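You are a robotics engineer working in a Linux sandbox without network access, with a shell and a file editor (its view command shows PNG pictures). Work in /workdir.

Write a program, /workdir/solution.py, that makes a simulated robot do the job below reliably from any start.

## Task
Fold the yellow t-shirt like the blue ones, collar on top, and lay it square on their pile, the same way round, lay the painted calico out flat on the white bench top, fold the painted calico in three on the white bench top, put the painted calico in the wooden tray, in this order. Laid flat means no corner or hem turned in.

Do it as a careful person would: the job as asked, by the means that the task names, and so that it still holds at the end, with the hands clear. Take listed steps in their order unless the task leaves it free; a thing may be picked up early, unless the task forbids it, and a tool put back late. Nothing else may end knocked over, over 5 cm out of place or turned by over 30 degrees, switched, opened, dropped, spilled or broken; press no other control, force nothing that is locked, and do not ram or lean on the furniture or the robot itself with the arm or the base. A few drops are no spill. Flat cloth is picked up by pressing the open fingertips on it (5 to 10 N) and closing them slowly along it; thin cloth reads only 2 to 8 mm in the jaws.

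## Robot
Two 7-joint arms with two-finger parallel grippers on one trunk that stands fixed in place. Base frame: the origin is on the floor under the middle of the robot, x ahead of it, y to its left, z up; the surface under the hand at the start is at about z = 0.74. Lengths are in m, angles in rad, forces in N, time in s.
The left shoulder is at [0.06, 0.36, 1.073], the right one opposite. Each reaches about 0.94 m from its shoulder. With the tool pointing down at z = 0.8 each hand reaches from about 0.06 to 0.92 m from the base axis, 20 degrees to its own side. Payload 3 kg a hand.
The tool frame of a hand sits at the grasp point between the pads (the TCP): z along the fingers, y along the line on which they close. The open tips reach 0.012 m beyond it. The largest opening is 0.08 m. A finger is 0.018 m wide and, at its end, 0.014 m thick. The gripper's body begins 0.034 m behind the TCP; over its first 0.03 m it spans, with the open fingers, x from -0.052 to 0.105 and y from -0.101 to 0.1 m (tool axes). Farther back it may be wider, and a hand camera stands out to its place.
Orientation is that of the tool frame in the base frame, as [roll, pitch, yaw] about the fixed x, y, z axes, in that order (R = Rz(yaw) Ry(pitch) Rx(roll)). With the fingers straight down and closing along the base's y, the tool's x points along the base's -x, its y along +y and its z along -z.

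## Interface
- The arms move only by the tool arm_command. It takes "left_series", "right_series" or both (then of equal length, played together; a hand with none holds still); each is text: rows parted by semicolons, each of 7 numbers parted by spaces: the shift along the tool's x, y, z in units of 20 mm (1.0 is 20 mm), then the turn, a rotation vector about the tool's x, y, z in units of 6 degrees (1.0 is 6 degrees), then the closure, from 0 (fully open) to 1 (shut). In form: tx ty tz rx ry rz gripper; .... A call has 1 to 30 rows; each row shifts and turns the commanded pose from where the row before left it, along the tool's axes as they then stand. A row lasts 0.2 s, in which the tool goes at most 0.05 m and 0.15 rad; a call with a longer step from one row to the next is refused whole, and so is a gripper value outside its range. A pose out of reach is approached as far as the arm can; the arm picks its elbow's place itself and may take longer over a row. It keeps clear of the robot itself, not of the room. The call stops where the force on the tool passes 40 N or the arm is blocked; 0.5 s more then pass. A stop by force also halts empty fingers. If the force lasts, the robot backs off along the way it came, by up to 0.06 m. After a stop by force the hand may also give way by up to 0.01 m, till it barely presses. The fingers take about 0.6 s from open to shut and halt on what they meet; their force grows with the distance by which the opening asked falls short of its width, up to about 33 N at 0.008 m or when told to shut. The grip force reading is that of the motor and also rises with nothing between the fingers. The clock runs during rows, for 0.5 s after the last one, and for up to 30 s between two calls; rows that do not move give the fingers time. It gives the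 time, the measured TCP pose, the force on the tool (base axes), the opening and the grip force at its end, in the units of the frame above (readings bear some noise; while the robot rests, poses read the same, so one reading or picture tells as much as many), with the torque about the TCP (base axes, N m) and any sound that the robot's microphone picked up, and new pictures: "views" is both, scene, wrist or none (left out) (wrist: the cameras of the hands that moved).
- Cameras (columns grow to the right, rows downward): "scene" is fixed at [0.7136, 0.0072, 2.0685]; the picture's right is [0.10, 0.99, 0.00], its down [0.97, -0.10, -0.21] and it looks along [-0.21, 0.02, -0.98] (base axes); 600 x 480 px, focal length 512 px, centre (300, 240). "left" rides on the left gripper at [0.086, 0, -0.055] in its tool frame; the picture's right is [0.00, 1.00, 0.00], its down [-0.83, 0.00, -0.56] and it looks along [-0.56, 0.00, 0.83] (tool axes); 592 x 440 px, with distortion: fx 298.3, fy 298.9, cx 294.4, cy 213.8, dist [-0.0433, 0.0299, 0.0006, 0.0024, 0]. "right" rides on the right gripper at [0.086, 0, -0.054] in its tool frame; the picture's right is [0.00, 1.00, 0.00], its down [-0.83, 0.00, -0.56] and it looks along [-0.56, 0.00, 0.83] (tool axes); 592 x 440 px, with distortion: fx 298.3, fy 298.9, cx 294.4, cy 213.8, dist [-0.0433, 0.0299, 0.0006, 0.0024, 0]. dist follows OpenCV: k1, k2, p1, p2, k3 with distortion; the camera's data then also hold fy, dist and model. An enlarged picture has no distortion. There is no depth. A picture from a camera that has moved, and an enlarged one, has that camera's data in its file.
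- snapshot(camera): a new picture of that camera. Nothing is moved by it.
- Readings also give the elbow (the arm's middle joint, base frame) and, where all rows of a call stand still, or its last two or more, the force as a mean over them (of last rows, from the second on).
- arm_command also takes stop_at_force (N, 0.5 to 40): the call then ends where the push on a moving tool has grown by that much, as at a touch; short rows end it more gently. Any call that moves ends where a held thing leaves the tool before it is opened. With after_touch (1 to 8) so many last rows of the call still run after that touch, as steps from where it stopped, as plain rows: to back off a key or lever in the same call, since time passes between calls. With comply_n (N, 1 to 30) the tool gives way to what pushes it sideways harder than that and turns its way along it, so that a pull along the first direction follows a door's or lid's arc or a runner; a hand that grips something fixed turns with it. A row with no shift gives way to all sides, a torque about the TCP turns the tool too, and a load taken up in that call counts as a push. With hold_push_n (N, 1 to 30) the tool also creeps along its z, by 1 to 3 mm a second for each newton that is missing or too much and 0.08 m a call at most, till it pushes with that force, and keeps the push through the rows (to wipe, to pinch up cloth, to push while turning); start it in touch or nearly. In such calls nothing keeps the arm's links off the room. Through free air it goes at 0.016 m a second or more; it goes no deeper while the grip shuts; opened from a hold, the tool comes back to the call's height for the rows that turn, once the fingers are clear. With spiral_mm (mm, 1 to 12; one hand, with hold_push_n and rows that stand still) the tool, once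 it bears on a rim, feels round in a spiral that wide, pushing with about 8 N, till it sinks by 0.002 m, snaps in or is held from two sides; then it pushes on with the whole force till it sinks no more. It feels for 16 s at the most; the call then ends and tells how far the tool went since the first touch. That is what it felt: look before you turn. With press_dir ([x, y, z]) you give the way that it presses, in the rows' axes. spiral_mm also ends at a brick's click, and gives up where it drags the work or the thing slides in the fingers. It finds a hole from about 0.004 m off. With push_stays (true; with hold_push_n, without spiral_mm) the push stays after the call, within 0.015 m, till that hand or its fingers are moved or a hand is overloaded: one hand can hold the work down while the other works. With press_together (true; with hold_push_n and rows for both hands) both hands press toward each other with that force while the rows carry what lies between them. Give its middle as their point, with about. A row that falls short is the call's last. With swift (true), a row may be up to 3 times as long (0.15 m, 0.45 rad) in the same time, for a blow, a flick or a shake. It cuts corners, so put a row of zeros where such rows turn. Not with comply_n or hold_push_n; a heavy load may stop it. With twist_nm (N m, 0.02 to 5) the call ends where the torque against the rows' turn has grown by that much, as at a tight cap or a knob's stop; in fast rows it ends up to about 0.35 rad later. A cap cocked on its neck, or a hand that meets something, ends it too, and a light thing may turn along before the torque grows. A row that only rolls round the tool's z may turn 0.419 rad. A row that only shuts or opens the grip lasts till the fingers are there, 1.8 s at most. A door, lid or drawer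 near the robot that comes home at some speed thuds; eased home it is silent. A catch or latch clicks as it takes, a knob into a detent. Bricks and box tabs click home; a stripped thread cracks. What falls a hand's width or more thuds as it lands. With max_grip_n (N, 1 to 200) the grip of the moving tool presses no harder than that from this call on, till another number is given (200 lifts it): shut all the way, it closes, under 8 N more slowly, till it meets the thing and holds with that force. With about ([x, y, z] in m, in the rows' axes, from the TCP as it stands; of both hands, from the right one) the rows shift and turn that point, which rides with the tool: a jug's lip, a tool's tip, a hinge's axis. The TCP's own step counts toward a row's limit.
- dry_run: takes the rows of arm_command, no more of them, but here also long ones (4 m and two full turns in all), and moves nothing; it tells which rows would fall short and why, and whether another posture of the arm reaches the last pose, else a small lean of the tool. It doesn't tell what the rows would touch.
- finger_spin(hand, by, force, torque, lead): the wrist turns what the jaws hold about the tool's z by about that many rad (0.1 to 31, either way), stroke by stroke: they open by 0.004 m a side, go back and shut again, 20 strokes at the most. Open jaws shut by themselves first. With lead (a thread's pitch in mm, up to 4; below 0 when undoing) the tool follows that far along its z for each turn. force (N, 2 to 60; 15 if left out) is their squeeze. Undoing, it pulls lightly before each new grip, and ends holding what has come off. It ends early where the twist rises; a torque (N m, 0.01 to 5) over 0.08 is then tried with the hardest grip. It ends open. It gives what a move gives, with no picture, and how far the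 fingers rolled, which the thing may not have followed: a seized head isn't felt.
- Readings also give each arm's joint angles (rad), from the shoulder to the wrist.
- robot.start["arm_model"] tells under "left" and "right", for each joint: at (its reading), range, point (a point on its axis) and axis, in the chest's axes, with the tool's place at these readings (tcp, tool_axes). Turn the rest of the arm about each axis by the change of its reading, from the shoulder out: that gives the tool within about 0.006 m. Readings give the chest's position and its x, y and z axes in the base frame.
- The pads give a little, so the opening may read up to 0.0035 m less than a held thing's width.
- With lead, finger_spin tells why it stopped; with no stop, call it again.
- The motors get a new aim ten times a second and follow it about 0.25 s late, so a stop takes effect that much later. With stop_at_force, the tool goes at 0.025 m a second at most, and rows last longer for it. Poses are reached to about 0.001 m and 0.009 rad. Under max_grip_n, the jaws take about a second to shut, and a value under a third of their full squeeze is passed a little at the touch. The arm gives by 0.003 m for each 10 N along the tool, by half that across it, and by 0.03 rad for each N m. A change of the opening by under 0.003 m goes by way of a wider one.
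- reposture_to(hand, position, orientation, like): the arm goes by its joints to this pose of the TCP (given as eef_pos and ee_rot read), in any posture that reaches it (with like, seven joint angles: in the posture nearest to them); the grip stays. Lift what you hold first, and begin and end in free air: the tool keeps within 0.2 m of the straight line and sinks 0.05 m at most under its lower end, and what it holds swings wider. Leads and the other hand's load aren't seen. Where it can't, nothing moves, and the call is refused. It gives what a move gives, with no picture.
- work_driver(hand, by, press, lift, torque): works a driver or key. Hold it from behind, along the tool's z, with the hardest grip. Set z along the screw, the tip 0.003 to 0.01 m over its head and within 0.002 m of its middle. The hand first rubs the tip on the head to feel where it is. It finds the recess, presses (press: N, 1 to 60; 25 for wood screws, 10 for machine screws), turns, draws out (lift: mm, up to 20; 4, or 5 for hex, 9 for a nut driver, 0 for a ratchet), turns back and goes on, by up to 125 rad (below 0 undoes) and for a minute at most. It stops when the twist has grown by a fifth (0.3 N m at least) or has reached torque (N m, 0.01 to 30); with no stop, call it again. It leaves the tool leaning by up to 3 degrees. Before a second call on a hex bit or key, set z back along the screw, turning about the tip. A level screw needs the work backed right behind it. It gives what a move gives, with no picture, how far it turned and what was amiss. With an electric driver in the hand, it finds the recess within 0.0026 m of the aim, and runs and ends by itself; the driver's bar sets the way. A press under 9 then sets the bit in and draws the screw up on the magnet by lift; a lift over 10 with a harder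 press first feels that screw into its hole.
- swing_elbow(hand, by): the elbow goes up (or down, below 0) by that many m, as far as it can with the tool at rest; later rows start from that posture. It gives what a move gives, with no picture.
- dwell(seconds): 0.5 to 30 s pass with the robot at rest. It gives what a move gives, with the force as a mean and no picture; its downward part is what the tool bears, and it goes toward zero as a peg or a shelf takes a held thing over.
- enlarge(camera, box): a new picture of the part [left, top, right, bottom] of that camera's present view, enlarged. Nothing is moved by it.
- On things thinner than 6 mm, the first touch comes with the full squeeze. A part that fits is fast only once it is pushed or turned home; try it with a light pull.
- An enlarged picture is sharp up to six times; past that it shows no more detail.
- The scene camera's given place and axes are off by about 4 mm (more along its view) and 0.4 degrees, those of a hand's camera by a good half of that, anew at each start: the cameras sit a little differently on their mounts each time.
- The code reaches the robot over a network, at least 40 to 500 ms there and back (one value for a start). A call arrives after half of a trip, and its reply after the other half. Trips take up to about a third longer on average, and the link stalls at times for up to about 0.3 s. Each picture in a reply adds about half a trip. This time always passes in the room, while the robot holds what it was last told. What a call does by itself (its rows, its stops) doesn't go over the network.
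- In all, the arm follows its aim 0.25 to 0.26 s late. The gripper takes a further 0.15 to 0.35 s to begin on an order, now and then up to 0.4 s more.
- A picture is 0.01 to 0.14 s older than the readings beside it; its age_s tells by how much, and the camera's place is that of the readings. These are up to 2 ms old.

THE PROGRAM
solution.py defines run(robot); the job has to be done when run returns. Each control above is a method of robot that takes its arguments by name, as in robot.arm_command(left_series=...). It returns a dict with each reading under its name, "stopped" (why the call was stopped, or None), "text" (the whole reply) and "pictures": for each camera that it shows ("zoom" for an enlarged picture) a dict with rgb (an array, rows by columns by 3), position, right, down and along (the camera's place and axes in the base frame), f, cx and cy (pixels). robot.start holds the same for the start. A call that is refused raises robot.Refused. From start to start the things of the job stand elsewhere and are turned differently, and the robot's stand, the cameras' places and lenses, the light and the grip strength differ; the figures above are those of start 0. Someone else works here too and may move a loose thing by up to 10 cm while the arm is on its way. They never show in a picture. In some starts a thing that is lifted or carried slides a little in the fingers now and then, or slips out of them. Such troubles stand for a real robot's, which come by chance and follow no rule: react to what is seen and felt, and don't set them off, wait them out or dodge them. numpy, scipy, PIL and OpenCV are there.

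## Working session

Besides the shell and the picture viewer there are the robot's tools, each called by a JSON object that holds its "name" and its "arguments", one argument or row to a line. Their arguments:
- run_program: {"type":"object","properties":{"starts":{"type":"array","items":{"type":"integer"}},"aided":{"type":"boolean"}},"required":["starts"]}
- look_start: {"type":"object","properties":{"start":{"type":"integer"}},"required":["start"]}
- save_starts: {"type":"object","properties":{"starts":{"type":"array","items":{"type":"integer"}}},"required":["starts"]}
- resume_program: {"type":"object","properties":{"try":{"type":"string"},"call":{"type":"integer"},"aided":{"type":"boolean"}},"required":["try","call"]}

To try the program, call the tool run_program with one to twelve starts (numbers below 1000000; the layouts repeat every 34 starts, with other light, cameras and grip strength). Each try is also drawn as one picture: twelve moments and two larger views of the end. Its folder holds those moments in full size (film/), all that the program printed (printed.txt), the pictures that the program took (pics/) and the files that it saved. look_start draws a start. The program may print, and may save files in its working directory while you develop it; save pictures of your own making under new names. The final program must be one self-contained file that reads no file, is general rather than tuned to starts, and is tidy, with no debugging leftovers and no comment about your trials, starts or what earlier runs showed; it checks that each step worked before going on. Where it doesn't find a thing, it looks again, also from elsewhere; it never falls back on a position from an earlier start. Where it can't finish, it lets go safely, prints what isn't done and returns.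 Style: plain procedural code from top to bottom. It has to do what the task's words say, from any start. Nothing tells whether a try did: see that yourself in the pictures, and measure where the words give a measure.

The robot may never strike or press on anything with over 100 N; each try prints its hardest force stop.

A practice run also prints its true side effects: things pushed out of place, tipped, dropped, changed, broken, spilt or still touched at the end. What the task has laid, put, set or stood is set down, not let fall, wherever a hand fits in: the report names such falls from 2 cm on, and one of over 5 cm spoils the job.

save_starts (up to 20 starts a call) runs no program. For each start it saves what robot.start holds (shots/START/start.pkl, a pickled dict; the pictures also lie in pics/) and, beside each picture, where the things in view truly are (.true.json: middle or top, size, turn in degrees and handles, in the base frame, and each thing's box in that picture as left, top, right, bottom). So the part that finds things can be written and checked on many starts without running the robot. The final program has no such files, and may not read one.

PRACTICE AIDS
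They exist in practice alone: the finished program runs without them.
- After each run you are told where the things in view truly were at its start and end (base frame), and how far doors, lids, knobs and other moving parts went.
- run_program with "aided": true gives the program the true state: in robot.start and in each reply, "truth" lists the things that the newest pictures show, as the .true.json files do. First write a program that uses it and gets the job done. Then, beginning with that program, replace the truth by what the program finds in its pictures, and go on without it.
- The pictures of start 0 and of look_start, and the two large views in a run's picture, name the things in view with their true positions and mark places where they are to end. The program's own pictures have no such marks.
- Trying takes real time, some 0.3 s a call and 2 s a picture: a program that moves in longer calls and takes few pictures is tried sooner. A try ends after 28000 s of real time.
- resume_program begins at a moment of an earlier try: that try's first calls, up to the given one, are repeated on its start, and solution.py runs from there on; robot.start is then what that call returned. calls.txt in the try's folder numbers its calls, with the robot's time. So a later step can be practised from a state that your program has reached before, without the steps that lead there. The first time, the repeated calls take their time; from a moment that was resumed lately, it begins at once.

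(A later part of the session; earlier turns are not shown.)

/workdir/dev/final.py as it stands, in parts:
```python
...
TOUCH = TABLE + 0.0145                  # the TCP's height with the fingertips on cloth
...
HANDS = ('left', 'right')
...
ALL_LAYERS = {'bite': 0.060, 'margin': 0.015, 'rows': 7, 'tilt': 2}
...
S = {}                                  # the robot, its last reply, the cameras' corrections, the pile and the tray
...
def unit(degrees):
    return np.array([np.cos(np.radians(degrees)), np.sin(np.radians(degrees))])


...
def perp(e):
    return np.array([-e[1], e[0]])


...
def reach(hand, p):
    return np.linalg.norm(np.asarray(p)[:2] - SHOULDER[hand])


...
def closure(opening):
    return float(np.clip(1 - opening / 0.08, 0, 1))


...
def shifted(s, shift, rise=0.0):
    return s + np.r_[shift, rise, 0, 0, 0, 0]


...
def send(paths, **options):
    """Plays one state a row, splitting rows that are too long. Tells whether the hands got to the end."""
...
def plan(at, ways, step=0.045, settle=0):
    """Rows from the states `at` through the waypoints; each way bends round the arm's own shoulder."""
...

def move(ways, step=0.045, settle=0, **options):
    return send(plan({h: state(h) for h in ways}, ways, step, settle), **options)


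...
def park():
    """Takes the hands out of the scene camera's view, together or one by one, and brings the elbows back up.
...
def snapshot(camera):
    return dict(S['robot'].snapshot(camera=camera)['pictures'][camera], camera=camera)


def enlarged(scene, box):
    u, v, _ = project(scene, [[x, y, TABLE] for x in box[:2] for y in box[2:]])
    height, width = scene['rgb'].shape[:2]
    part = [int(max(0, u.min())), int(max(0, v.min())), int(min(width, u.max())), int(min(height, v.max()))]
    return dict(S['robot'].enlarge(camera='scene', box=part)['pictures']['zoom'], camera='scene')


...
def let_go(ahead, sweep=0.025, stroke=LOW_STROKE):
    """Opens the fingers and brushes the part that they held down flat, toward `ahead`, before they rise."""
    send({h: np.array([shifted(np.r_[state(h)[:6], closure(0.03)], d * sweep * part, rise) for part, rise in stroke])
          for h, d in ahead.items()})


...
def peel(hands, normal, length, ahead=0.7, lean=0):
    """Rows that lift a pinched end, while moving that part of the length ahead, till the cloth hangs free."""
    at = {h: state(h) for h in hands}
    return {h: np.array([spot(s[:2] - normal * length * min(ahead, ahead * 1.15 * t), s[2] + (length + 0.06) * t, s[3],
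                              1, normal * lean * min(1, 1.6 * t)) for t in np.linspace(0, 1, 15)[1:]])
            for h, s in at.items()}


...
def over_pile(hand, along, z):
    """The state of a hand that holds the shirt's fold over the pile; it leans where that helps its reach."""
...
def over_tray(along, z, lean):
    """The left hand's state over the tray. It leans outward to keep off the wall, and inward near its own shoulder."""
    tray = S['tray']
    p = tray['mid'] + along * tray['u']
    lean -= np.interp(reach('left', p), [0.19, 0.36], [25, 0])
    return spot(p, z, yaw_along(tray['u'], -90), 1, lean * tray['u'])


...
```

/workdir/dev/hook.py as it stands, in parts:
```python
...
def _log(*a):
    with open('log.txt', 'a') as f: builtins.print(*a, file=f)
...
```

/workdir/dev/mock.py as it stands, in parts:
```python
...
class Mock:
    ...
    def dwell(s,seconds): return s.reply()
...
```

```bash
cd /workdir && sed -n 700,1030p dev/final.py; cat dev/hook.py; cat dev/mk2.sh; cat dev/sum.sh; cat dev/tr.py
```

```text
            flap = length / 2 + 0.006 - SHIRT_EDGE['bite']
            fold_over(at, -u, {h: flap for h in at}, 0.016, rows=18)
    raise RuntimeError('its hem could not be folded up')


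def look_at_packet(length):
    packet = box_of(look(packet_points, 'the yellow shirt'), X)
    if not is_rectangle(packet, length / 2, S['pile']['width'], 0.045):
        raise RuntimeError('it has come out of its folds')
    return packet


def turn_packet(packet, length, lane):
    """Turns the packet half round, so that lifting it by its fold and draping it brings the collar on top, far end."""
    for _ in range(3):
        shift, turn = np.array([0.48, lane]) - packet['mid'], 184 - angle(packet['u'])
        pressed = slide({'right': (packet['mid'], -45)}, packet['mid'], [(shift, 0), (shift, turn)], 0.012, 0.08)
        if pressed and abs(state('right')[3] + 45 - turn) > 30:
            break
        packet = look_at_packet(length)
        if pressed:
            return packet
    raise RuntimeError('it could not be turned round')


def over_pile(hand, along, z):
    """The state of a hand that holds the shirt's fold over the pile; it leans where that helps its reach."""
    pile = S['pile']
    p = pile['mid'] + along * pile['u'] + (SIDE[hand] * 0.068 + 0.003) * pile['v']
    if hand == 'left':
        lean = (0, -np.interp(reach(hand, pile['mid'] + 0.123 * pile['u']), [0.7, 0.88], [8, 25]))
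    else:
        lean = (-np.interp(reach(hand, p), [0.19, 0.38], [30, 0]), 0)
    return spot(p, z, yaw_along(pile['u'], -90 * SIDE[hand]), 1, lean)


def drape_on_pile(packet):
    """Lifts the pinched packet and lays it on the pile, collar end first. Tells whether it got there."""
    follow('pile', pile_points)
    far, near, u = 0.139, -0.071, S['pile']['u']
    lean = -over_pile('right', near, 1)[4]
    low = PILE_TOP + 0.026 + np.interp(lean, [10, 30], [0, 0.008])
    lift = peel(HANDS, packet['u'], 0.21)
    across = plan({h: lift[h][-1] for h in HANDS}, {h: [over_pile(h, far, 1.02)] for h in HANDS}, 0.03, 8)
    down = {h: np.array([over_pile(h, far + (near - far) * t, low + 0.185 * (1 - t ** 1.25))
                         for t in np.linspace(0, 1, 18)]) for h in HANDS}
    if not carry([lift, across, down]):
        let_go({h: packet['u'] for h in HANDS})
        return False
    paths = {}
    for h in HANDS:
        s = np.r_[state(h)[:6], closure(0.035)]
        rows = [s] * 4
        for rise in (0.004, 0.008, 0.02, 0.05, 0.09):
            back = min(1, rise / 0.01)
            rows.append(shifted(s, -0.018 * back * u, rise))
            if h == 'right':        # its wrist has to keep off its shoulder
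                rows[-1] += np.r_[0.02 * lean * rise * u, 0, 0, -min(6, 30 - lean) * back, 0, 0]
        paths[h] = np.array(rows)
    send(paths)
    return True


def fold_and_stack_shirt():
    shirt = look_at_shirt()
    half, keep = shirt['width'] / 2, S['pile']['width'] / 2 - 0.003
    sleeve = (farthest(shirt['points'], shirt['v']) - shirt['hem']) @ shirt['v']
    shirt = fold_left_side(shirt, half, keep)
    fold_right_side(shirt, sleeve, keep)

    calico_end = look(calico_points, 'the calico')[:, 1].max()
    lane = min(max(0.04, S['pile']['mid'][1] + 0.26, calico_end + keep + 0.01), 0.12)
    packet, length = fold_hem_to_collar(lane)
    packet = turn_packet(packet, length, lane)

    for attempt in range(5):
        follow('pile', pile_points)
        held = pinch(end_pinches(packet, 1), attempt == 0, thick=0.012, least_gap=0.0045 * (attempt < 3), **SHIRT_FOLD)
        if held and drape_on_pile(packet):
            break
        packet = look_at_packet(length)
    else:
        raise RuntimeError('the folded shirt could not be lifted')
    laid, pile = box_of(look(laid_packet_points, 'the yellow shirt'), S['pile']['u']), S['pile']
    square = np.linalg.norm(laid['mid'] - pile['mid']) < 0.04 and abs(angle(laid['u']) - angle(pile['u'])) < 15
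    if not square or not is_rectangle(laid, length / 2, pile['width'], 0.05):
        raise RuntimeError("it doesn't lie square on the pile")


# ---------------------------------------------------------------------------------------------- the calico

def look_at_calico():
    """The calico; its axis u points to the left and v toward the robot."""
    return box_of(look(calico_points, 'the calico'), Y)


def free_span():
    """The y from and to which the bench is free between the pile and the tray."""
    return S['pile']['points'][:, 1].max(), S['tray']['points'][:, 1].min()


def work_place():
    """Where the flat calico's middle should lie: its right edge a hand's breadth from the pile, clear of the tray."""
    right, left = free_span()
    y = min(max(0.05, right + 0.105 + CALICO[0] / 2), left - 0.02 - CALICO[0] / 2)
    return np.array([hem_line() + 0.045 + CALICO[1] / 2, y])


def is_flat(cloth):
    """Whether the calico has its full size and all four corners."""
    diagonals = [np.linalg.norm(corner(cloth, 1, j) - corner(cloth, -1, -j)) for j in (1, -1)]
    return (cloth['length'] > CALICO[0] - 0.011 and cloth['width'] > CALICO[1] - 0.014
            and area(cloth['points']) > 0.93 * CALICO[0] * CALICO[1] and min(diagonals) > np.hypot(*CALICO) - 0.025)


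def slide_calico(cloth, goal):
    """Slides the calico round the pile to the goal. While the left hand can't reach it, the right one pulls it."""
    mid, u, v = cloth['mid'], cloth['u'], cloth['v']
    thick = 0.0 if is_flat(cloth) else 0.008
    turn, shift = 90 - angle(u), goal - mid
    at = {h: (mid + SIDE[h] * 0.11 * u + 0.04 * v, -90 * SIDE[h]) for h in HANDS}
    if reach('left', at['left'][0]) > REACH or mid[1] < -0.17:
        p = mid + 0.38 * cloth['length'] * u + 0.04 * v
        farthest_y = SHOULDER['right'][1] + np.sqrt(max(REACH ** 2 - (p[0] - SHOULDER['right'][0]) ** 2, 0))
        slide({'right': (p, 0)}, p, [(min(shift[1], farthest_y - p[1]) * Y, turn)], thick)
    else:
        past_pile = max(free_span()[0] + 0.03 + cloth['length'] / 2 - mid[1], 0)
        slide(at, mid, [(past_pile * Y, turn), (shift, turn)], thick)


def stretch(cloth, edge):
    """Strokes the calico taut between the two corners of its near (1) or far (-1) edge."""
    at = {h: corner(cloth, SIDE[h], edge) - 0.03 * SIDE[h] * cloth['u'] - 0.045 * edge * cloth['v'] for h in HANDS}
    line = at['left'] - at['right']
    stroke = line * max((CALICO[0] - 0.048) / np.linalg.norm(line) - 1, 0.02) / 2
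    yaw = {h: yaw_along(cloth['v'], -90 * SIDE[h]) for h in HANDS}
    places = {h: [(at[h] + SIDE[h] * stroke * t, yaw[h]) for t in np.linspace(0, 1, 9)] for h in HANDS}
    press_along({h: (at[h], yaw[h]) for h in HANDS}, places, 0.003, 0.03)


def hang_out(cloth, goal):
    """Lifts the calico by its near corners, so that it hangs open, and drapes it on the bench again."""
    at = {h: (corner(cloth, SIDE[h], 1) - 0.025 * SIDE[h] * cloth['u'], cloth['v'], -90 * SIDE[h]) for h in HANDS}
    if pinch(at, False, **CALICO_EDGE):
        half = min(CALICO[0] / 2 - 0.025, 0.56 * np.linalg.norm(at['left'][0] - at['right'][0]))
        lift = peel(HANDS, cloth['v'], CALICO[1] - 0.04)
        way = [(goal + (0.15 - 0.245 * t) * X, TOUCH + 0.004 + 0.23 * (1 - t ** 1.2)) for t in np.linspace(0, 1, 18)]
        down = {h: np.array([spot(p + SIDE[h] * half * Y, z, -90 * SIDE[h]) for p, z in way]) for h in HANDS}
        top = {h: [shifted(down[h][0], (0, 0), 0.03)] for h in HANDS}
        across = plan({h: lift[h][-1] for h in HANDS}, top, 0.025, 4)
        carry([lift, across, down])
        let_go({h: -X for h in HANDS}, sweep=0.035)


def lay_calico_flat():
    remedies = ['stretch', 'hang out', 'stretch', 'hang out']
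    for _ in range(12):
        cloth, goal = look_at_calico(), work_place()
        if np.linalg.norm(cloth['mid'] - goal) > 0.03 or abs(angle(cloth['u']) - 90) > 8:
            slide_calico(cloth, goal)
        elif is_flat(cloth):
            return cloth
        elif not remedies:
            break
        elif remedies.pop(0) == 'stretch':
            stretch(cloth, 1)
            stretch(look_at_calico(), -1)
        else:
            hang_out(cloth, goal)
    raise RuntimeError("it doesn't come to lie flat")


def fold_calico_end(cloth, end, flap, wary):
    """Folds the left (1) or right (-1) end over by `flap`, or first slides the calico to where both hands get at it."""
    mid, u, n = cloth['mid'], cloth['u'], end * cloth['u']
    corners = {h: corner(cloth, end, -SIDE[h]) for h in HANDS}
    inset = min(0.017, ((corners['right'] - corners['left']) @ cloth['v'] - IN_LINE) / 2)
    at = {h: (corners[h] + SIDE[h] * inset * cloth['v'], n, 0) for h in HANDS}
    right, left = free_span()
    y = [p[1] for p in corners.values()]
    if end == 1:
        shift = -max(0, max(y) + 0.035 - left, 1.1 * (reach('right', at['right'][0] - 0.015 * n) - REACH))
    else:
        shift = max(0, right + 0.09 - min(y))
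    if abs(shift) > 0.004:
        on_cloth = {h: (mid + SIDE[h] * 0.09 * u, -90 * SIDE[h]) for h in HANDS}
        slide(on_cloth, mid, [((shift - 0.01 * end) * Y, 0)], 0.002)
    elif pinch(at, wary, **CALICO_EDGE):
        crease = mid @ n + cloth['length'] / 2 - flap
        flaps = {h: at[h][0] @ n - crease - CALICO_EDGE['bite'] - 0.003 for h in at}
        if end == 1:        # the fingers have to clear the first crease, or they drag the whole packet along
            fold_over(at, n, flaps, 0.006, 0.055, HIGH_STROKE)
        else:
            fold_over(at, n, flaps, 0.004, 0.035)


def curled_edge(cloth, floor):
    """Where paint shows on the folded calico: there its top flap is turned back."""
    (x0, y0), (x1, y1) = cloth['points'].min(0) - 0.03, cloth['points'].max(0) + 0.03
    view = top_view([enlarged(snapshot('scene'), (x0, x1, y0, y1))], (x0, x1, y0, y1), floor + 0.008)
    paint = morph(view['ok'] & inside(view['xy'], cloth, 0.015) & (view['red'] < -0.15), cv2.MORPH_OPEN, 3)
    return view['xy'][paint & ~inside(view['xy'], S['pile'], 0.02)]


def smooth_flap(cloth, toward, floor, limit=np.inf):
    """Strokes a turned-back edge of the top flap over again, no farther than `limit`. Tells whether it lies flat."""
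    along = perp(toward)
    for height in (0.017, 0.014, 0.011, None):
        paint = curled_edge(cloth, floor)
        if area(paint) < 0.0002 or height is None:
            return area(paint) < 0.0002
        first = np.percentile(paint @ toward, 5) - 0.04
        places = [first * toward + (np.mean(paint @ along) + d) * along for d in np.linspace(-0.15, 0.15, 61)]
        easy = [p for p in places if 0.3 < reach('left', p) < REACH + 0.01] or places
        p = min(easy, key=lambda p: np.linalg.norm(p - places[30]))
        s = spot(p, floor + 0.012 + height, yaw_along(along, -90), 0)
        stroke = min(0.1, limit - first) * toward
        if approach({'left': shifted(s, (0, 0), 0.03)}):
            move({'left': [s, shifted(s, stroke), shifted(s, stroke, 0.03)]}, step=0.012)
        park()


def fold_calico_in_three(cloth):
    third = cloth['length'] / 3
    for attempt in range(9):
        if cloth['length'] > 2.4 * third:
            cloth = cloth if is_flat(cloth) else lay_calico_flat()
            fold_calico_end(cloth, -1, third - 0.007, attempt == 0)
        elif cloth['length'] > 1.4 * third:
            fold_calico_end(cloth, 1, cloth['length'] / 2 + 0.003, attempt == 1)
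        elif is_rectangle(cloth, third, CALICO[1], 0.045):
            smooth_flap(cloth, -cloth['u'], TABLE)
            return look_at_calico()
        else:
            break
        cloth = look_at_calico()
    raise RuntimeError("its folds didn't come out right")


def over_tray(along, z, lean):
    """The left hand's state over the tray. It leans outward to keep off the wall, and inward near its own shoulder."""
    tray = S['tray']
    p = tray['mid'] + along * tray['u']
    lean -= np.interp(reach('left', p), [0.19, 0.36], [25, 0])
    return spot(p, z, yaw_along(tray['u'], -90), 1, lean * tray['u'])


def drape_in_tray(cloth):
    """Lifts the pinched calico and lays it in the tray, far end first. Tells whether it got there."""
    follow('tray', tray_points)
    hang = cloth['width'] - ALL_LAYERS['bite']
    far = cloth['width'] / 2 - 0.002
    lean = np.interp(reach('left', over_tray(far, 1, 0)), [0.66, 0.78], [0, 35])
    lift = peel(['left'], cloth['v'], hang, 1.1, 20)        # from past its far end, so that its sides don't curl under
    across = plan({'left': lift['left'][-1]}, {'left': [over_tray(far, TOUCH + hang + 0.07, lean)]}, 0.025, 7)
    down = {'left': np.array([over_tray(far - (hang + 0.008) * t, TOUCH + 0.011 + (hang + 0.012) * (1 - t),
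                                        lean * max(0, 1 - 2 * t)) for t in np.linspace(0, 1, 20)])}
    if carry([lift, across, down]):
        let_go({'left': -S['tray']['u']}, sweep=0.035)
        return True
    let_go({'left': cloth['v']}, sweep=0.035)
    return False


def put_calico_in_tray(cloth):
    size = cloth['length'], cloth['width']
    for attempt in range(6):
        follow('tray', tray_points)
        end = cloth['mid'] + cloth['width'] / 2 * cloth['v']
        if end[0] < hem_line() or reach('left', end) < 0.3:
            slide({'left': (cloth['mid'], 0)}, cloth['mid'], [(0.05 * X, 0)])
        elif pinch({'left': (end, cloth['v'], -90)}, attempt == 0, thick=0.003,
                   least_gap=0.0034 if attempt < 3 else 0.0027, **ALL_LAYERS) and drape_in_tray(cloth):
            break
        cloth = look_at_calico()
        if not is_rectangle(cloth, *size, 0.045):
            raise RuntimeError('it has come out of its folds')
    else:
        raise RuntimeError('it could not be lifted')

    for attempt in range(3):
        points = look(tray_points, 'the tray', 0.06)
        tray = S['tray'] = box_of(points, S['tray']['u'])
        stowed = box_of(look(stowed_calico_points, 'the calico', 0.015), tray['u'])
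        if attempt == 2 or inside(stowed['points'], tray, -0.01).mean() > 0.995:
            break
        turn = angle(tray['u']) - angle(stowed['u'])
        slide({'left': (stowed['mid'], 0)}, stowed['mid'], [(tray['mid'] - stowed['mid'], turn)], 0.009)
    if inside(stowed['points'], tray, 0).mean() < 0.97:
        raise RuntimeError("it hangs over the tray's rim")
    if not smooth_flap(tray, -tray['v'], TABLE + 0.005, tray['width'] / 2 - 0.028 - tray['mid'] @ tray['v']):
        raise RuntimeError('it lies there, but an edge of it stays turned back')


# ---------------------------------------------------------------------------------------------- the job

def let_go_safely():
    """Sets down whatever is in the fingers, opens them and takes the hands away."""
    full = [h for h in HANDS if holds(h)]
    if full:
        move({h: [np.r_[state(h)[:2], TOUCH + 0.01, state(h)[3:]]] for h in full}, step=0.02, stop_at_force=4)
        let_go({h: X for h in full}, sweep=0)
    park()


def run(robot):
    S.update(robot=robot, now=robot.start, grip={h: closure(robot.start[h + '_finger_gap']) for h in HANDS},
             warp=np.eye(2, 3), white={camera: np.array([0.09, 0.16]) for camera in HANDS + ('scene',)})
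    steps = ['fold the yellow shirt and lay it on the pile', 'lay the calico flat', 'fold the calico in three',
             'put the calico in the tray']
    try:
        calibrate_cameras()
        find_pile_and_tray()
        fold_and_stack_shirt()
        steps.pop(0)
        cloth = lay_calico_flat()
        steps.pop(0)
        cloth = fold_calico_in_three(cloth)
        steps.pop(0)
        put_calico_in_tray(cloth)
        print('Done.')
    except (RuntimeError, robot.Refused) as trouble:
        print(f'Not done: {steps[0]} ({trouble})', *steps[1:], sep='; ')
        let_go_safely()


# ---- development logging
import builtins, time as _time
_t0 = _time.time()
def _log(*a):
    with open('log.txt', 'a') as f: builtins.print(*a, file=f)
def _hands():
    r = S['now']
    return f"t{r['clock']:.0f} " + ' '.join(f"{h[0]}({r[h+'_eef_pos'][0]:.3f},{r[h+'_eef_pos'][1]:.3f},{r[h+'_eef_pos'][2]:.4f} g{r[h+'_finger_gap']*1000:.1f}/{r[h+'_grip_force']:.0f})" for h in HANDS if r[h+'_eef_pos'][2] < 1.2)
def _q():
    return ' '.join(h[0] + str(np.round(S['now'][h + '_joint angles'], 2).tolist()).replace(' ', '') for h in HANDS)
def _wrap(name, after):
    f = globals()[name]
    def g(*a, **k):
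        r = f(*a, **k); after(r, *a, **k); return r
    globals()[name] = g
def _sent(r, *a, **k):
    for l in S['now']['text'].split('\n'):
        if '(row' in l and 'short' in l or 'would meet' in l: _log('!REACH', l[:5], l[l.find('(row'):][:110])
    if not r: _log('!SEND', str(S['now']['stopped'])[:90], _hands())
    with open('q.txt', 'a') as f: builtins.print(_hands(), _q(), file=f)
def _looked(r, f, *a, **k):
    try:
        b = box_of(r, Y if f is calico_points else long_axis(r, X) if f is tray_points else X)
        _log('look', f.__name__[:-7], f"({b['mid'][0]:.3f},{b['mid'][1]:.3f}) a{angle(b['u']):.1f} L{b['length']:.3f}/{np.ptp(r @ b['u']):.3f} W{b['width']:.3f}/{np.ptp(r @ b['v']):.3f} A{area(r):.4f}")
    except Exception as e: _log('look', e)
_wrap('send', _sent); _wrap('look', _looked)
_wrap('pinch', lambda r, *a, **k: _log('pinch' if r else '!PINCH', _hands()))
_wrap('carry', lambda r, *a, **k: _log('carry' if r else '!CARRY', _hands()))
_wrap('edge_shift', lambda r, pic, *a, **k: _log('edge', pic['camera'][0], None if r is None else round(r * 1000)))
_wrap('press_along', lambda r, *a, **k: _log('press', _hands()))
_wrap('hand_survey', lambda r: _log('!HAND SURVEY'))
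_wrap('follow', lambda r, key, f: _log('follow', np.round(S[key]['mid'], 3)))
_wrap('calibrate_cameras', lambda r: _log('warp', np.round(S['warp'].ravel(), 4), {k: np.round(v, 2).tolist() for k, v in S['white'].items()}))
_wrap('run', lambda r, robot: _log('end', _hands(), round(_time.time() - _t0)))
_wrap('curled_edge', lambda r, *a: _log('curl' if area(r) < 2e-4 else '!CURL', round(area(r) * 1e4, 1)))
_run0 = run
def run(robot):
    rp = robot.reposture_to
    class R:
        def __getattr__(self, k): return getattr(robot, k)
        def reposture_to(self, **k):
            before = _q(); t = S['now']['clock']; r = rp(**k)
            _log('REPOSTURE', k['hand'], before, np.round(r[k['hand'] + '_joint angles'], 2).tolist(), round(r['clock'] - t, 1), r['stopped']); return r
    _run0(R())
#!/bin/bash
cd /workdir; cat dev/final.py "$@" > solution.py; python3 -m py_compile solution.py; date
#!/bin/bash
# sum.sh run starts : compact summary of hook logs
r=$1; shift
for s in "$@"; do f=runs/${r}_start$s/log.txt; echo "== $s $(grep variant $f | cut -c9- | tr -d "'{}:")"; grep -E '^!' $f | cut -c1-170
echo "  " $(grep -E '^pinch|^carry' $f | sed -E 's/\([-0-9.]+,[-0-9.]+,0.([0-9]+) g([0-9.]+)\/[0-9]+\)/\2/g; s/pinch t[0-9]+/|/; s/carry t[0-9]+/>/')
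echo "  " $(grep -E 'look (pile|laid)' $f | cut -d' ' -f2-6)
echo "  " $(grep -E 'look (calico|stowed)' $f | tail -n +2 | cut -d' ' -f5-7 | sed -E 's/0\././g; s/$/ |/'); done
import sys,re,numpy as np
for s in sys.argv[2:]:
    L=open(f'runs/{sys.argv[1]}_start{s}/log.txt').read().split('\n')
    def g(k,i=-1):
        l=[l for l in L if l.startswith('look '+k)][i]; return [float(x) for x in re.findall(r'-?\d+\.\d+',l)]
    def rel(a,b):
        t=np.radians(b[2]); d=np.array(a[:2])-b[:2]; return f"du {1000*(d@[np.cos(t),np.sin(t)]):5.0f} dv {1000*(d@[-np.sin(t),np.cos(t)]):5.0f} da {a[2]-b[2]:5.1f} L {a[3]:.3f}/{a[4]:.3f} W {a[5]:.3f}/{a[6]:.3f}"
    try: print(f'{s:>4} shirt',rel(g('laid'),g('pile')),'| calico',rel(g('stowed'),g('tray')))
    except IndexError: print(s,'incomplete')
```

```bash
cd /workdir && for r in 030 032 040; do ss=$(ls -d runs/${r}_start* | grep -v png | sed 's/.*start//'); python3 dev/tr.py $r $ss > /tmp/tr_$r.txt; for s in $ss; do echo -n "$(grep -E "^ *$s " /tmp/tr_$r.txt | sed -E 's/L [0-9./]+ W [0-9./]+//g') "; grep 'look tray' runs/${r}_start$s/log.txt | head -1 | cut -d' ' -f3,4 | tr '\n' ' '; grep 'look pile' runs/${r}_start$s/log.txt | head -1 | cut -d' ' -f3,4; done; done; cat dev/x5.py dev/x_common.py dev/_ids.py dev/x6.py | head -120
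```

```text
  10 shirt du     2 dv    -3 da   0.2  | calico du     4 dv     8 da   0.4  (0.594,0.597) a7.2 (0.451,-0.228) a0.5
  12 shirt du     1 dv    -2 da  -1.5  | calico du     5 dv    -3 da   1.7  (0.511,0.554) a11.7 (0.357,-0.235) a0.1
  14 shirt du    -1 dv    -7 da  -0.7  | calico du    -3 dv   -15 da  -4.6  (0.603,0.512) a0.3 (0.401,-0.286) a-3.3
  15 shirt du     6 dv    -2 da   0.4  | calico du     4 dv    -1 da   1.6  (0.692,0.605) a-0.4 (0.454,-0.210) a0.6
   2 shirt du    -1 dv   -10 da  -1.8  | calico du     8 dv     3 da  -2.4  (0.733,0.457) a2.3 (0.393,-0.366) a0.1
  21 shirt du     1 dv    -4 da  -1.1  | calico du     6 dv    -1 da  -2.4  (0.493,0.539) a-3.9 (0.396,-0.277) a1.1
  24 shirt du    -4 dv    -3 da  -2.6  | calico du     5 dv     3 da  -1.5  (0.549,0.480) a12.8 (0.404,-0.320) a1.6
  25 shirt du    -3 dv    -7 da  -2.9  | calico du    -1 dv    -5 da  -2.8  (0.513,0.425) a-0.0 (0.441,-0.333) a-0.8
  26 shirt du     1 dv    -0 da  -1.6  | calico du   -10 dv   -19 da  -9.2  (0.483,0.495) a18.5 (0.402,-0.312) a0.5
   3 shirt du     3 dv    -9 da  -2.8  | calico du     1 dv     4 da   1.3  (0.594,0.534) a-5.6 (0.402,-0.263) a0.7
  30 shirt du     7 dv    -1 da   0.4  | calico du    -6 dv   -12 da  -7.7  (0.513,0.573) a-0.0 (0.452,-0.215) a0.7
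   9 shirt du    10 dv   -10 da  -0.4  | calico du    11 dv     8 da   2.5  (0.604,0.572) a6.8 (0.454,-0.278) a-1.9
2040 incomplete (0.387,0.474) a-3.4 (0.354,-0.366) a-3.2
2041 shirt du    17 dv    -1 da   0.8  | calico du    12 dv     2 da   3.5  (0.524,0.476) a0.0 (0.456,-0.254) a1.8
2044 shirt du     2 dv     4 da   0.5  | calico du     5 dv    10 da   5.7  (0.465,0.524) a0.0 (0.399,-0.269) a3.0
2045 shirt du    11 dv    -8 da  -2.5  | calico du     4 dv    10 da   1.4  (0.468,0.477) a0.0 (0.405,-0.323) a1.0
2046 shirt du     9 dv    -5 da  -4.6  | calico du     4 dv    -1 da  -1.4  (0.430,0.546) a14.5 (0.351,-0.276) a-2.7
2047 shirt du     6 dv     2 da   1.1  | calico du     3 dv     7 da  -2.1  (0.514,0.627) a0.1 (0.449,-0.161) a-1.7
2048 shirt du    11 dv     1 da   0.1  | calico du     1 dv     6 da  -0.7  (0.518,0.525) a-0.0 (0.460,-0.258) a2.6
2056 shirt du     7 dv     5 da   4.6  | calico du     0 dv    -1 da   2.3  (0.509,0.655) a-8.3 (0.451,-0.179) a1.9
2057 shirt du     9 dv    -2 da   0.8  | calico du    -1 dv     2 da  -5.9  (0.522,0.567) a8.0 (0.454,-0.292) a-0.8
2063 shirt du     2 dv    -8 da  -3.0  | calico du     2 dv     1 da  -2.7  (0.478,0.454) a3.0 (0.354,-0.302) a4.6
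2069 shirt du     9 dv    -4 da   0.6  | calico du    -0 dv     5 da  -1.7  (0.517,0.575) a-0.0 (0.449,-0.216) a2.1
2071 shirt du    12 dv    -7 da  -2.4  | calico du     6 dv     4 da   1.7  (0.543,0.483) a14.0 (0.451,-0.354) a0.6
5111 shirt du    11 dv   -14 da  -1.8  | calico du     5 dv    -4 da  -2.5  (0.520,0.429) a-0.1 (0.449,-0.381) a-0.8
5116 shirt du    12 dv    -4 da  -0.9  | calico du     4 dv    -0 da   1.9  (0.509,0.652) a-8.2 (0.449,-0.182) a1.7
5118 shirt du     1 dv    -2 da  -0.3  | calico du   -16 dv   -22 da -13.2  (0.416,0.520) a0.2 (0.362,-0.259) a-0.4
5138 shirt du    -4 dv     3 da   1.5  | calico du     5 dv     1 da  -3.0  (0.468,0.523) a-0.0 (0.416,-0.267) a14.8
5145 shirt du     0 dv    -5 da  -1.2  | calico du     1 dv    -0 da  -1.9  (0.515,0.428) a0.0 (0.446,-0.379) a-0.7
5152 shirt du    -1 dv    -5 da   1.4  | calico du    -7 dv    -6 da  -3.2  (0.415,0.525) a-0.0 (0.355,-0.259) a0.4
5157 shirt du     1 dv    -4 da  -5.5  | calico du     0 dv   -12 da  -9.1  (0.473,0.451) a3.2 (0.349,-0.301) a4.8
5159 incomplete (0.520,0.425) a-0.0 (0.449,-0.337) a-1.1
5183 shirt du     7 dv    -3 da   0.7  | calico du   -11 dv   -15 da -12.0  (0.686,0.607) a-0.5 (0.446,-0.209) a0.2
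5184 shirt du     6 dv    -0 da   1.6  | calico du     2 dv   -15 da  -6.1  (0.511,0.652) a-8.7 (0.448,-0.185) a1.0
5191 shirt du    -1 dv     1 da  -2.8  | calico du     7 dv     8 da   2.2  (0.476,0.454) a3.1 (0.351,-0.299) a4.4
5193 shirt du     2 dv    -6 da  -3.2  | calico du    -8 dv    -6 da  -2.7  (0.515,0.426) a-0.0 (0.444,-0.335) a-1.1

STARTS = [4, 5, 6, 8, 11, 18, 0, 32, 20, 22, 27, 33]
VV = [dict(k=1.1, lean=-20, top=0), dict(k=1.1, lean=-20, top=35), dict(k=1.1, lean=-20, top=0, bite=.068, margin=.012), dict(k=1.05, lean=-30, top=-15)] * 3
def run(robot):
    V = VV[STARTS.index(start_id(robot))]; _log('variant', V)
    setup(robot); toss_shirt()
    cloth = fold_calico_in_three(lay_calico_flat())
    crop(cloth['mid'], 'folded')
    tray = S['tray']
    for i, j in enumerate((0, 0, 1)):
        end = cloth['mid'] + cloth['width'] / 2 * cloth['v']
        bite = V.get('bite', .06)
        pinch({'left': (end, cloth['v'], -90)}, False, thick=0.003, **dict(ALL_LAYERS, bite=bite, margin=V.get('margin', .015)))
        hang = cloth['width'] - bite
        far = cloth['width'] / 2 - 0.002
        s = state('left'); n = cloth['v']
        lift = np.array([spot(s[:2] - n * V['k'] * hang * min(1, 1.15 * t), s[2] + (hang + 0.06) * t, s[3], 1, -n * V['lean'] * min(1, 1.6 * t)) for t in np.linspace(0, 1, 15)[1:]])
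        send({'left': lift})
        S['tray'] = tray if j else dict(tray, mid=np.array([0.5, 0.12]), u=X, v=Y)
        zz = 0.005 * (j - 1)
        across = plan({'left': lift[-1]}, {'left': [over_tray(far, TOUCH + hang + 0.07, V['top'])]}, 0.025, 7)
        down = np.array([over_tray(far - (hang + 0.008) * t, TOUCH + zz + 0.011 + (hang + 0.012) * (1 - t), V['top'] * max(0, 1 - 2 * t)) for t in np.linspace(0, 1, 20)])
        send(across)
        send({'left': down})
        let_go({'left': -S['tray']['u']}, sweep=0.035)
        park()
        crop(S['tray']['mid'], f'laid{i}')
        S['tray'] = tray
        if not j: cloth = look_at_calico()
    _log('end', _hands(), round(_time.time() - _t0))

def setup(robot):
    S.update(robot=robot, now=robot.start, grip={h: closure(robot.start[h + '_finger_gap']) for h in HANDS},
             warp=np.eye(2, 3), white={camera: np.array([0.09, 0.16]) for camera in HANDS + ('scene',)})
    calibrate_cameras(); find_pile_and_tray()
def toss_shirt():
    P = shirt_points([snapshot('scene')], BENCH); m = P.mean(0)
    for k in range(3):
        if pinch({'left': (m + 0.02 * Y + 0.03 * X, Y, 0)}, False, 0.025, 0.025, 2): break
    hy = min(S['tray']['mid'][1] + 0.04, 0.58)
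    move({'left': [spot(m + 0.06 * Y, 1.08), spot((0.82, hy), 1.08, 0, 1, (15, 0)), spot((0.82, hy), 0.80, 0, 1, (15, 0)), spot((0.82, hy), 0.81, 0, 0, (15, 0))]}, settle=3)
def shot(cam, name):
    cv2.imwrite(name + '.jpg', snapshot(cam)['rgb'][:, :, ::-1])
def crop(mid, name, z=TABLE + 0.008):
    box = (mid[0] - 0.19, mid[0] + 0.19, mid[1] - 0.13, mid[1] + 0.13)
    pic = enlarged(snapshot('scene'), box)
    xy = np.dstack(np.meshgrid(np.arange(box[0], box[1], 0.001)[:379], np.arange(box[2], box[3], 0.001)[:259], indexing='ij'))
    u, v, _ = project(pic, np.dstack([xy @ S['warp'][:, :2].T + S['warp'][:, 2], np.full(xy.shape[:2], z)]))
    rgb = cv2.remap(np.ascontiguousarray(pic['rgb']), (u - 0.5).astype('f4'), (v - 0.5).astype('f4'), cv2.INTER_LINEAR)
    cv2.imwrite(name + '.png', rgb[::-1, ::-1, ::-1])
    return top_view([pic], box, z)
IDS = {(0.5998, 0.158, 0.434): 0, (0.5053, 0.212, 0.599): 1, (0.535, 0.18, 0.5162): 2, (0.6491, 0.2449, 0.5504): 3, (0.4865, 0.1849, 0.5833): 4, (0.6459, 0.2501, 0.5017): 5, (0.5154, 0.2264, 0.5246): 6, (0.5337, 0.3878, 0.6177): 7, (0.4919, 0.1703, 0.5605): 8, (0.6061, 0.2339, 0.5806): 9, (0.459, 0.2381, 0.6007): 10, (0.5056, 0.0907, 0.4479): 11, (0.5509, 0.2853, 0.5785): 12, (0.5455, 0.1077, 0.4624): 13, (0.5992, 0.1763, 0.5008): 14, (0.5409, 0.2492, 0.4853): 15, (0.5671, 0.3745, 0.4801): 16, (0.4573, 0.2358, 0.4747): 17, (0.591, 0.2554, 0.5679): 18, (0.491, 0.2037, 0.4574): 19, (0.5602, 0.2612, 0.4968): 20, (0.4841, 0.1845, 0.6037): 21, (0.5129, 0.1108, 0.5427): 22, (0.5265, 0.1644, 0.4531): 23, (0.5441, 0.1539, 0.6346): 24, (0.5496, 0.1281, 0.4818): 25, (0.5646, 0.1368, 0.6199): 26, (0.5078, 0.1916, 0.6432): 27, (0.5008, 0.277, 0.4919): 28, (0.5262, 0.325, 0.6202): 29, (0.5185, 0.2077, 0.5612): 30, (0.5615, 0.1857, 0.5317): 31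, (0.5483, 0.2588, 0.5981): 32, (0.5215, 0.2635, 0.5784): 33, (0.5857, 0.1756, 0.4584): 34, (0.6296, 0.1699, 0.5538): 35, (0.5846, 0.1455, 0.5739): 36, (0.5951, 0.2258, 0.4884): 69, (0.5248, 0.1114, 0.5867): 70, (0.6172, 0.1798, 0.4972): 104}
def start_id(robot):
    k=robot.start['left_eef_pos'][:2]+robot.start['right_eef_pos'][:1]
    return IDS[min(IDS,key=lambda q:sum(abs(a-b) for a,b in zip(q,k)))]



def run(robot):
    S.update(robot=robot, now=robot.start, grip={h: closure(robot.start[h + '_finger_gap']) for h in HANDS},
             warp=np.eye(2, 3), white={camera: np.array([0.09, 0.16]) for camera in HANDS + ('scene',)})
    park()
    def trial(name, p, z0, still, closing, push, **opt):
        s = spot(p, z0, -90, closure(0.075), (2, 0))
        approach({'left': shifted(s, (0, 0), 0.03)}) if state('left')[2] > 1.1 else move({'left': [shifted(s, (0, 0), 0.02)]}, settle=1)
        move({'left': [s]}, step=0.02, stop_at_force=8)
        a = state('left')
        rows = [a] * still + [np.r_[a[:6], a[6] + (1 - a[6]) * (i + 1) / 7] for i in range(closing)]
        try:
            ok = send({'left': np.array(rows)}, hold_push_n=push, **opt)
        except robot.Refused as e:
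            _log(name, 'refused', e); return
        r = S['now']
        _log(name, p, f"z0 {a[2]:.4f} still {still} closing {closing} ->", str(r['stopped'])[:70], np.round(r['left_wrist_force'], 1), f"z {r['left_eef_pos'][2]:.4f} gap {r['left_finger_gap']:.4f}", np.round(r['left_joint angles'], 2))
        b = state('left'); move({'left': [np.r_[b[:2], b[2] + 0.012, b[3:]]]})
    for p in ((0.36, 0.20), (0.36, 0.0)):
        for still in (3, 4, 5, 6, 8, 12):
            trial('still', p, 0.7605, still, 0, 7)
        for closing in (1, 2, 4):
            trial('close', p, 0.7605, 8, closing, 7)
        trial('stop15', p, 0.7605, 8, 4, 7, stop_at_force=15)
        trial('stop25', p, 0.7605, 8, 4, 7, stop_at_force=25)
        trial('long', p, 0.7605, 14, 4, 7)
```

```bash
cd /workdir && tail -32 runs/040_start5118/calls.txt | cut -c1-170; tail -22 runs/040_start5118/log.txt; tail -30 runs/040_start5183/calls.txt | cut -c1-120; ls runs/040_start5118
```

```text
134 368.2 s arm_command
135 376.0 s arm_command
136 381.2 s arm_command
137 383.4 s reposture_to
138 383.7 s snapshot
139 384.5 s enlarge
140 385.1 s snapshot
141 385.5 s enlarge
142 386.0 s snapshot
143 386.8 s enlarge
144 387.3 s snapshot
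145 392.5 s arm_command
146 392.8 s snapshot
147 395.6 s arm_command
148 401.8 s arm_command
149 402.1 s snapshot
150 406.2 s arm_command
151 411.7 s arm_command
152 416.6 s arm_command
153 420.0 s arm_command
154 425.1 s arm_command
155 425.4 s snapshot
156 426.2 s enlarge
157 426.7 s snapshot
158 427.4 s enlarge
159 427.9 s snapshot
160 428.4 s enlarge
161 433.4 s arm_command
162 436.6 s arm_command
163 441.1 s arm_command
164 441.4 s snapshot
165 441.9 s enlarge
edge r -3
pinch t329 l(0.605,-0.052,0.7539 g2.2/32) r(0.371,-0.058,0.7539 g2.5/32)
carry t332 l(0.607,0.130,0.7571 g2.2/31) r(0.374,0.144,0.7573 g2.5/32)
look calico (0.490,0.185) a90.9 L0.277/0.289 W0.267/0.274 A0.0744
edge l 3
edge r 3
pinch t365 l(0.603,0.306,0.7539 g4.3/4) r(0.368,0.305,0.7538 g5.2/4)
carry t368 l(0.605,0.117,0.7595 g2.5/32) r(0.370,0.121,0.7574 g2.9/32)
REPOSTURE right l[-0.61,-0.63,0.0,2.2,0.0,1.57,-0.6] r[0.08,-0.74,-0.44,2.21,-0.3,1.62,-0.28] [-0.59, -0.63, -0.0, 2.21, -0.01, 1.56, -0.6] 2.2 None
look calico (0.492,0.135) a86.5 L0.140/0.148 W0.273/0.276 A0.0385
curl 0.0
look calico (0.492,0.134) a86.4 L0.140/0.148 W0.273/0.276 A0.0385
follow [0.416 0.52 ]
edge l 5
pinch t402 l(0.375,0.140,0.7546 g8.1/31)
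follow [0.416 0.52 ]
carry t417 l(0.330,0.518,0.7669 g4.8/21)
look tray (0.416,0.520) a0.1 L0.348/0.348 W0.208/0.208 A0.0727
look stowed_calico (0.400,0.498) a-13.1 L0.270/0.276 W0.131/0.143 A0.0315
!CURL 14.9
curl 0.0
end t441  2016
133 328.7 s arm_command
134 333.1 s arm_command
135 336.4 s arm_command
136 344.6 s arm_command
137 350.7 s arm_command
138 352.4 s reposture_to
139 352.5 s snapshot
140 352.8 s enlarge
141 353.0 s snapshot
142 353.1 s enlarge
143 353.2 s snapshot
144 353.5 s enlarge
145 353.6 s snapshot
146 358.2 s arm_command
147 358.3 s snapshot
148 360.8 s arm_command
149 365.1 s arm_command
150 367.8 s arm_command
151 367.8 s snapshot
152 371.6 s arm_command
153 377.3 s arm_command
154 382.3 s arm_command
155 385.0 s arm_command
156 389.8 s arm_command
157 389.9 s snapshot
158 390.4 s enlarge
159 390.5 s snapshot
160 390.8 s enlarge
161 390.9 s snapshot
162 391.0 s enlarge
calls.txt
film
film.png
log.txt
pics
printed.txt
q.txt
solution.py
```

```bash
cd /workdir && cp dev/final.py dev/final_040.py && python3 - <<'EOF'
import re
s=open('dev/final.py').read()
s=s.replace('''def move(ways, step=0.045, settle=0, **options):''','''def glide(rows, goals):
    """Rows that go on from the last of `rows` to the goals, starting and stopping gently so that cloth doesn't swing."""
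    fine = plan({h: rows[h][-1] for h in goals}, {h: [s] for h, s in goals.items()}, 0.001)
    part = (1 - np.cos(np.pi * np.minimum(np.arange(1, 31) / 27, 1))) / 2
    return {h: way[np.round(part * (len(way) - 1)).astype(int)] for h, way in fine.items()}


def move(ways, step=0.045, settle=0, **options):''')
s=s.replace("across = plan({h: lift[h][-1] for h in HANDS}, {h: [over_pile(h, far, 1.02)] for h in HANDS}, 0.03, 8)","across = glide(lift, {h: over_pile(h, far, 1.02) for h in HANDS})")
s=s.replace('''        top = {h: [shifted(down[h][0], (0, 0), 0.03)] for h in HANDS}
        across = plan({h: lift[h][-1] for h in HANDS}, top, 0.025, 4)
''','''        across = glide(lift, {h: shifted(down[h][0], (0, 0), 0.03) for h in HANDS})
''')
s=s.replace("across = plan({'left': lift['left'][-1]}, {'left': [over_tray(far, TOUCH + hang + 0.07, lean)]}, 0.025, 7)","across = glide(lift, {'left': over_tray(far, TOUCH + hang + 0.07, lean)})")
open('dev/final.py','w').write(s)
EOF
grep -E '^warp|look tray|look pile' runs/040_start5118/log.txt runs/040_start5183/log.txt; tail -12 runs/040_start5183/log.txt
cat > dev/x7.py <<'EOF'

def run(robot):
    S.update(robot=robot, now=robot.start, grip={'left': 1.0, 'right': closure(robot.start['right_finger_gap'])},
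             warp=np.eye(2, 3), white={camera: np.array([0.09, 0.16]) for camera in HANDS + ('scene',)})
    def thing(m, a, L, W): return {'mid': np.array(m), 'u': unit(a), 'v': perp(unit(a)), 'length': L, 'width': W}
    S['tray'] = thing((0.416, 0.520), 0.2, 0.348, 0.208)
    cloth = thing((0.492, 0.134), 86.4, 0.14, 0.273)
    def shots(name, box=(0.1, 0.7, 0.0, 0.7)):
        cv2.imwrite(name + '_s.jpg', enlarged(snapshot('scene'), box)['rgb'][:, :, ::-1])
        for h in HANDS: cv2.imwrite(name + '_' + h[0] + '.jpg', snapshot(h)['rgb'][:, :, ::-1])
    hang = cloth['width'] - ALL_LAYERS['bite']
    far = cloth['width'] / 2 - 0.002
    lean = np.interp(reach('left', over_tray(far, 1, 0)), [0.66, 0.78], [0, 35])
    lift = peel(['left'], cloth['v'], hang, 1.1, 20)
    _log(np.round(lift['left'][-1], 3))
    across = glide(lift, {'left': over_tray(far, TOUCH + hang + 0.07, lean)})
    down = {'left': np.array([over_tray(far - (hang + 0.008) * t, TOUCH + 0.011 + (hang + 0.012) * (1 - t),
                                        lean * max(0, 1 - 2 * t)) for t in np.linspace(0, 1, 20)])}
    send(lift); shots('a')
    send(across); shots('b')
    robot.dwell(seconds=0.5); shots('c')
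    send({'left': down['left'][:4]}); shots('d')
    send({'left': down['left'][4:10]}); shots('e')
    send({'left': down['left'][10:]}); shots('f')
    let_go({'left': -S['tray']['u']}, sweep=0.035)
    park(); shots('g')
EOF
bash dev/mk2.sh dev/hook.py dev/x7.py
```

```text
runs/040_start5118/log.txt:warp [ 0.9977 -0.003   0.0093  0.003   0.9977 -0.0053] {'left': [0.11, 0.17], 'right': [0.14, 0.17], 'scene': [0.21, 0.21]}
runs/040_start5118/log.txt:look pile (0.362,-0.259) a-0.4 L0.203/0.205 W0.174/0.179 A0.0345
runs/040_start5118/log.txt:look tray (0.416,0.520) a0.2 L0.349/0.350 W0.207/0.208 A0.0728
runs/040_start5118/log.txt:look tray (0.416,0.520) a0.1 L0.348/0.348 W0.208/0.208 A0.0727
runs/040_start5183/log.txt:warp [ 0.9999 -0.      0.0041  0.      0.9999  0.0075] {'left': [0.1, 0.18], 'right': [0.1, 0.18], 'scene': [0.1, 0.19]}
runs/040_start5183/log.txt:look pile (0.446,-0.209) a0.2 L0.218/0.221 W0.179/0.181 A0.0383
runs/040_start5183/log.txt:look tray (0.686,0.607) a-0.5 L0.348/0.349 W0.208/0.209 A0.0730
runs/040_start5183/log.txt:look tray (0.686,0.607) a-0.5 L0.348/0.349 W0.208/0.209 A0.0729
curl 0.0
look calico (0.489,0.192) a90.7 L0.140/0.148 W0.272/0.276 A0.0384
follow [0.686 0.607]
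edge l -6
!SEND stopped in row 10 (left hand): the force on the tool passed its limit at 40 N (the reading t365 l(0.384,0.191,0.7540 g54.4/0)
pinch t368 l(0.385,0.191,0.7551 g12.2/26)
follow [0.686 0.607]
carry t382 l(0.602,0.608,0.7646 g6.8/10)
look tray (0.686,0.607) a-0.5 L0.348/0.349 W0.208/0.209 A0.0729
look stowed_calico (0.675,0.592) a-12.5 L0.247/0.262 W0.144/0.151 A0.0338
curl 0.0
end t390  2343
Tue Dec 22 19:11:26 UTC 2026
```

{"name": "resume_program", "arguments": {
  "try": "040_start5118",
  "call": 148
}}

```text
start 5118: the program ran to its end; ended at 444 s after 36 calls; force stops 0; side effects: none; picture: runs/041_start5118/film.png
truly, at the start (base frame, m): yellow t-shirt middle [0.458, 0.136, 0.742]; painted calico middle [0.694, -0.327, 0.741]; white bench top top [0.547, 0.1, 0.74], turned -90.0 degrees; folded blue t-shirt middle [0.357, -0.261, 0.771], turned -88.0 degrees; folded blue t-shirt middle [0.356, -0.258, 0.75], turned -91.0 degrees; wooden tray middle [0.417, 0.525, 0.752], turned 0.0 degrees
truly, at the end (base frame, m): yellow t-shirt middle [0.354, -0.261, 0.795]; painted calico middle [0.416, 0.504, 0.75]; white bench top top [0.547, 0.1, 0.74], turned -90.0 degrees; calico tray top [0.417, 0.525, 0.745], turned 0.0 degrees
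```

```bash
cd /workdir && cat runs/041_start5118/log.txt; ls runs/041_start5118; python3 - <<'EOF'
import cv2,numpy as np
d='runs/041_start5118/'
rows=[]
for k in ('s','l'):
    ims=[cv2.resize(cv2.imread(d+f'{n}_{k}.jpg'),(400,340)) for n in 'abcdefg']+[np.zeros((340,400,3),'u1')]
    rows+= [np.hstack(ims[:4]),np.hstack(ims[4:])]
cv2.imwrite('/tmp/a.png',np.vstack(rows))
EOF
```

```text
[  0.609   0.125   1.028 -93.367 -19.961   1.256   1.   ]
a_l.jpg
a_r.jpg
a_s.jpg
b_l.jpg
b_r.jpg
b_s.jpg
c_l.jpg
c_r.jpg
c_s.jpg
calls.txt
d_l.jpg
d_r.jpg
d_s.jpg
e_l.jpg
e_r.jpg
e_s.jpg
f_l.jpg
f_r.jpg
f_s.jpg
film
film.png
g_l.jpg
g_r.jpg
g_s.jpg
log.txt
pics
printed.txt
q.txt
solution.py
```

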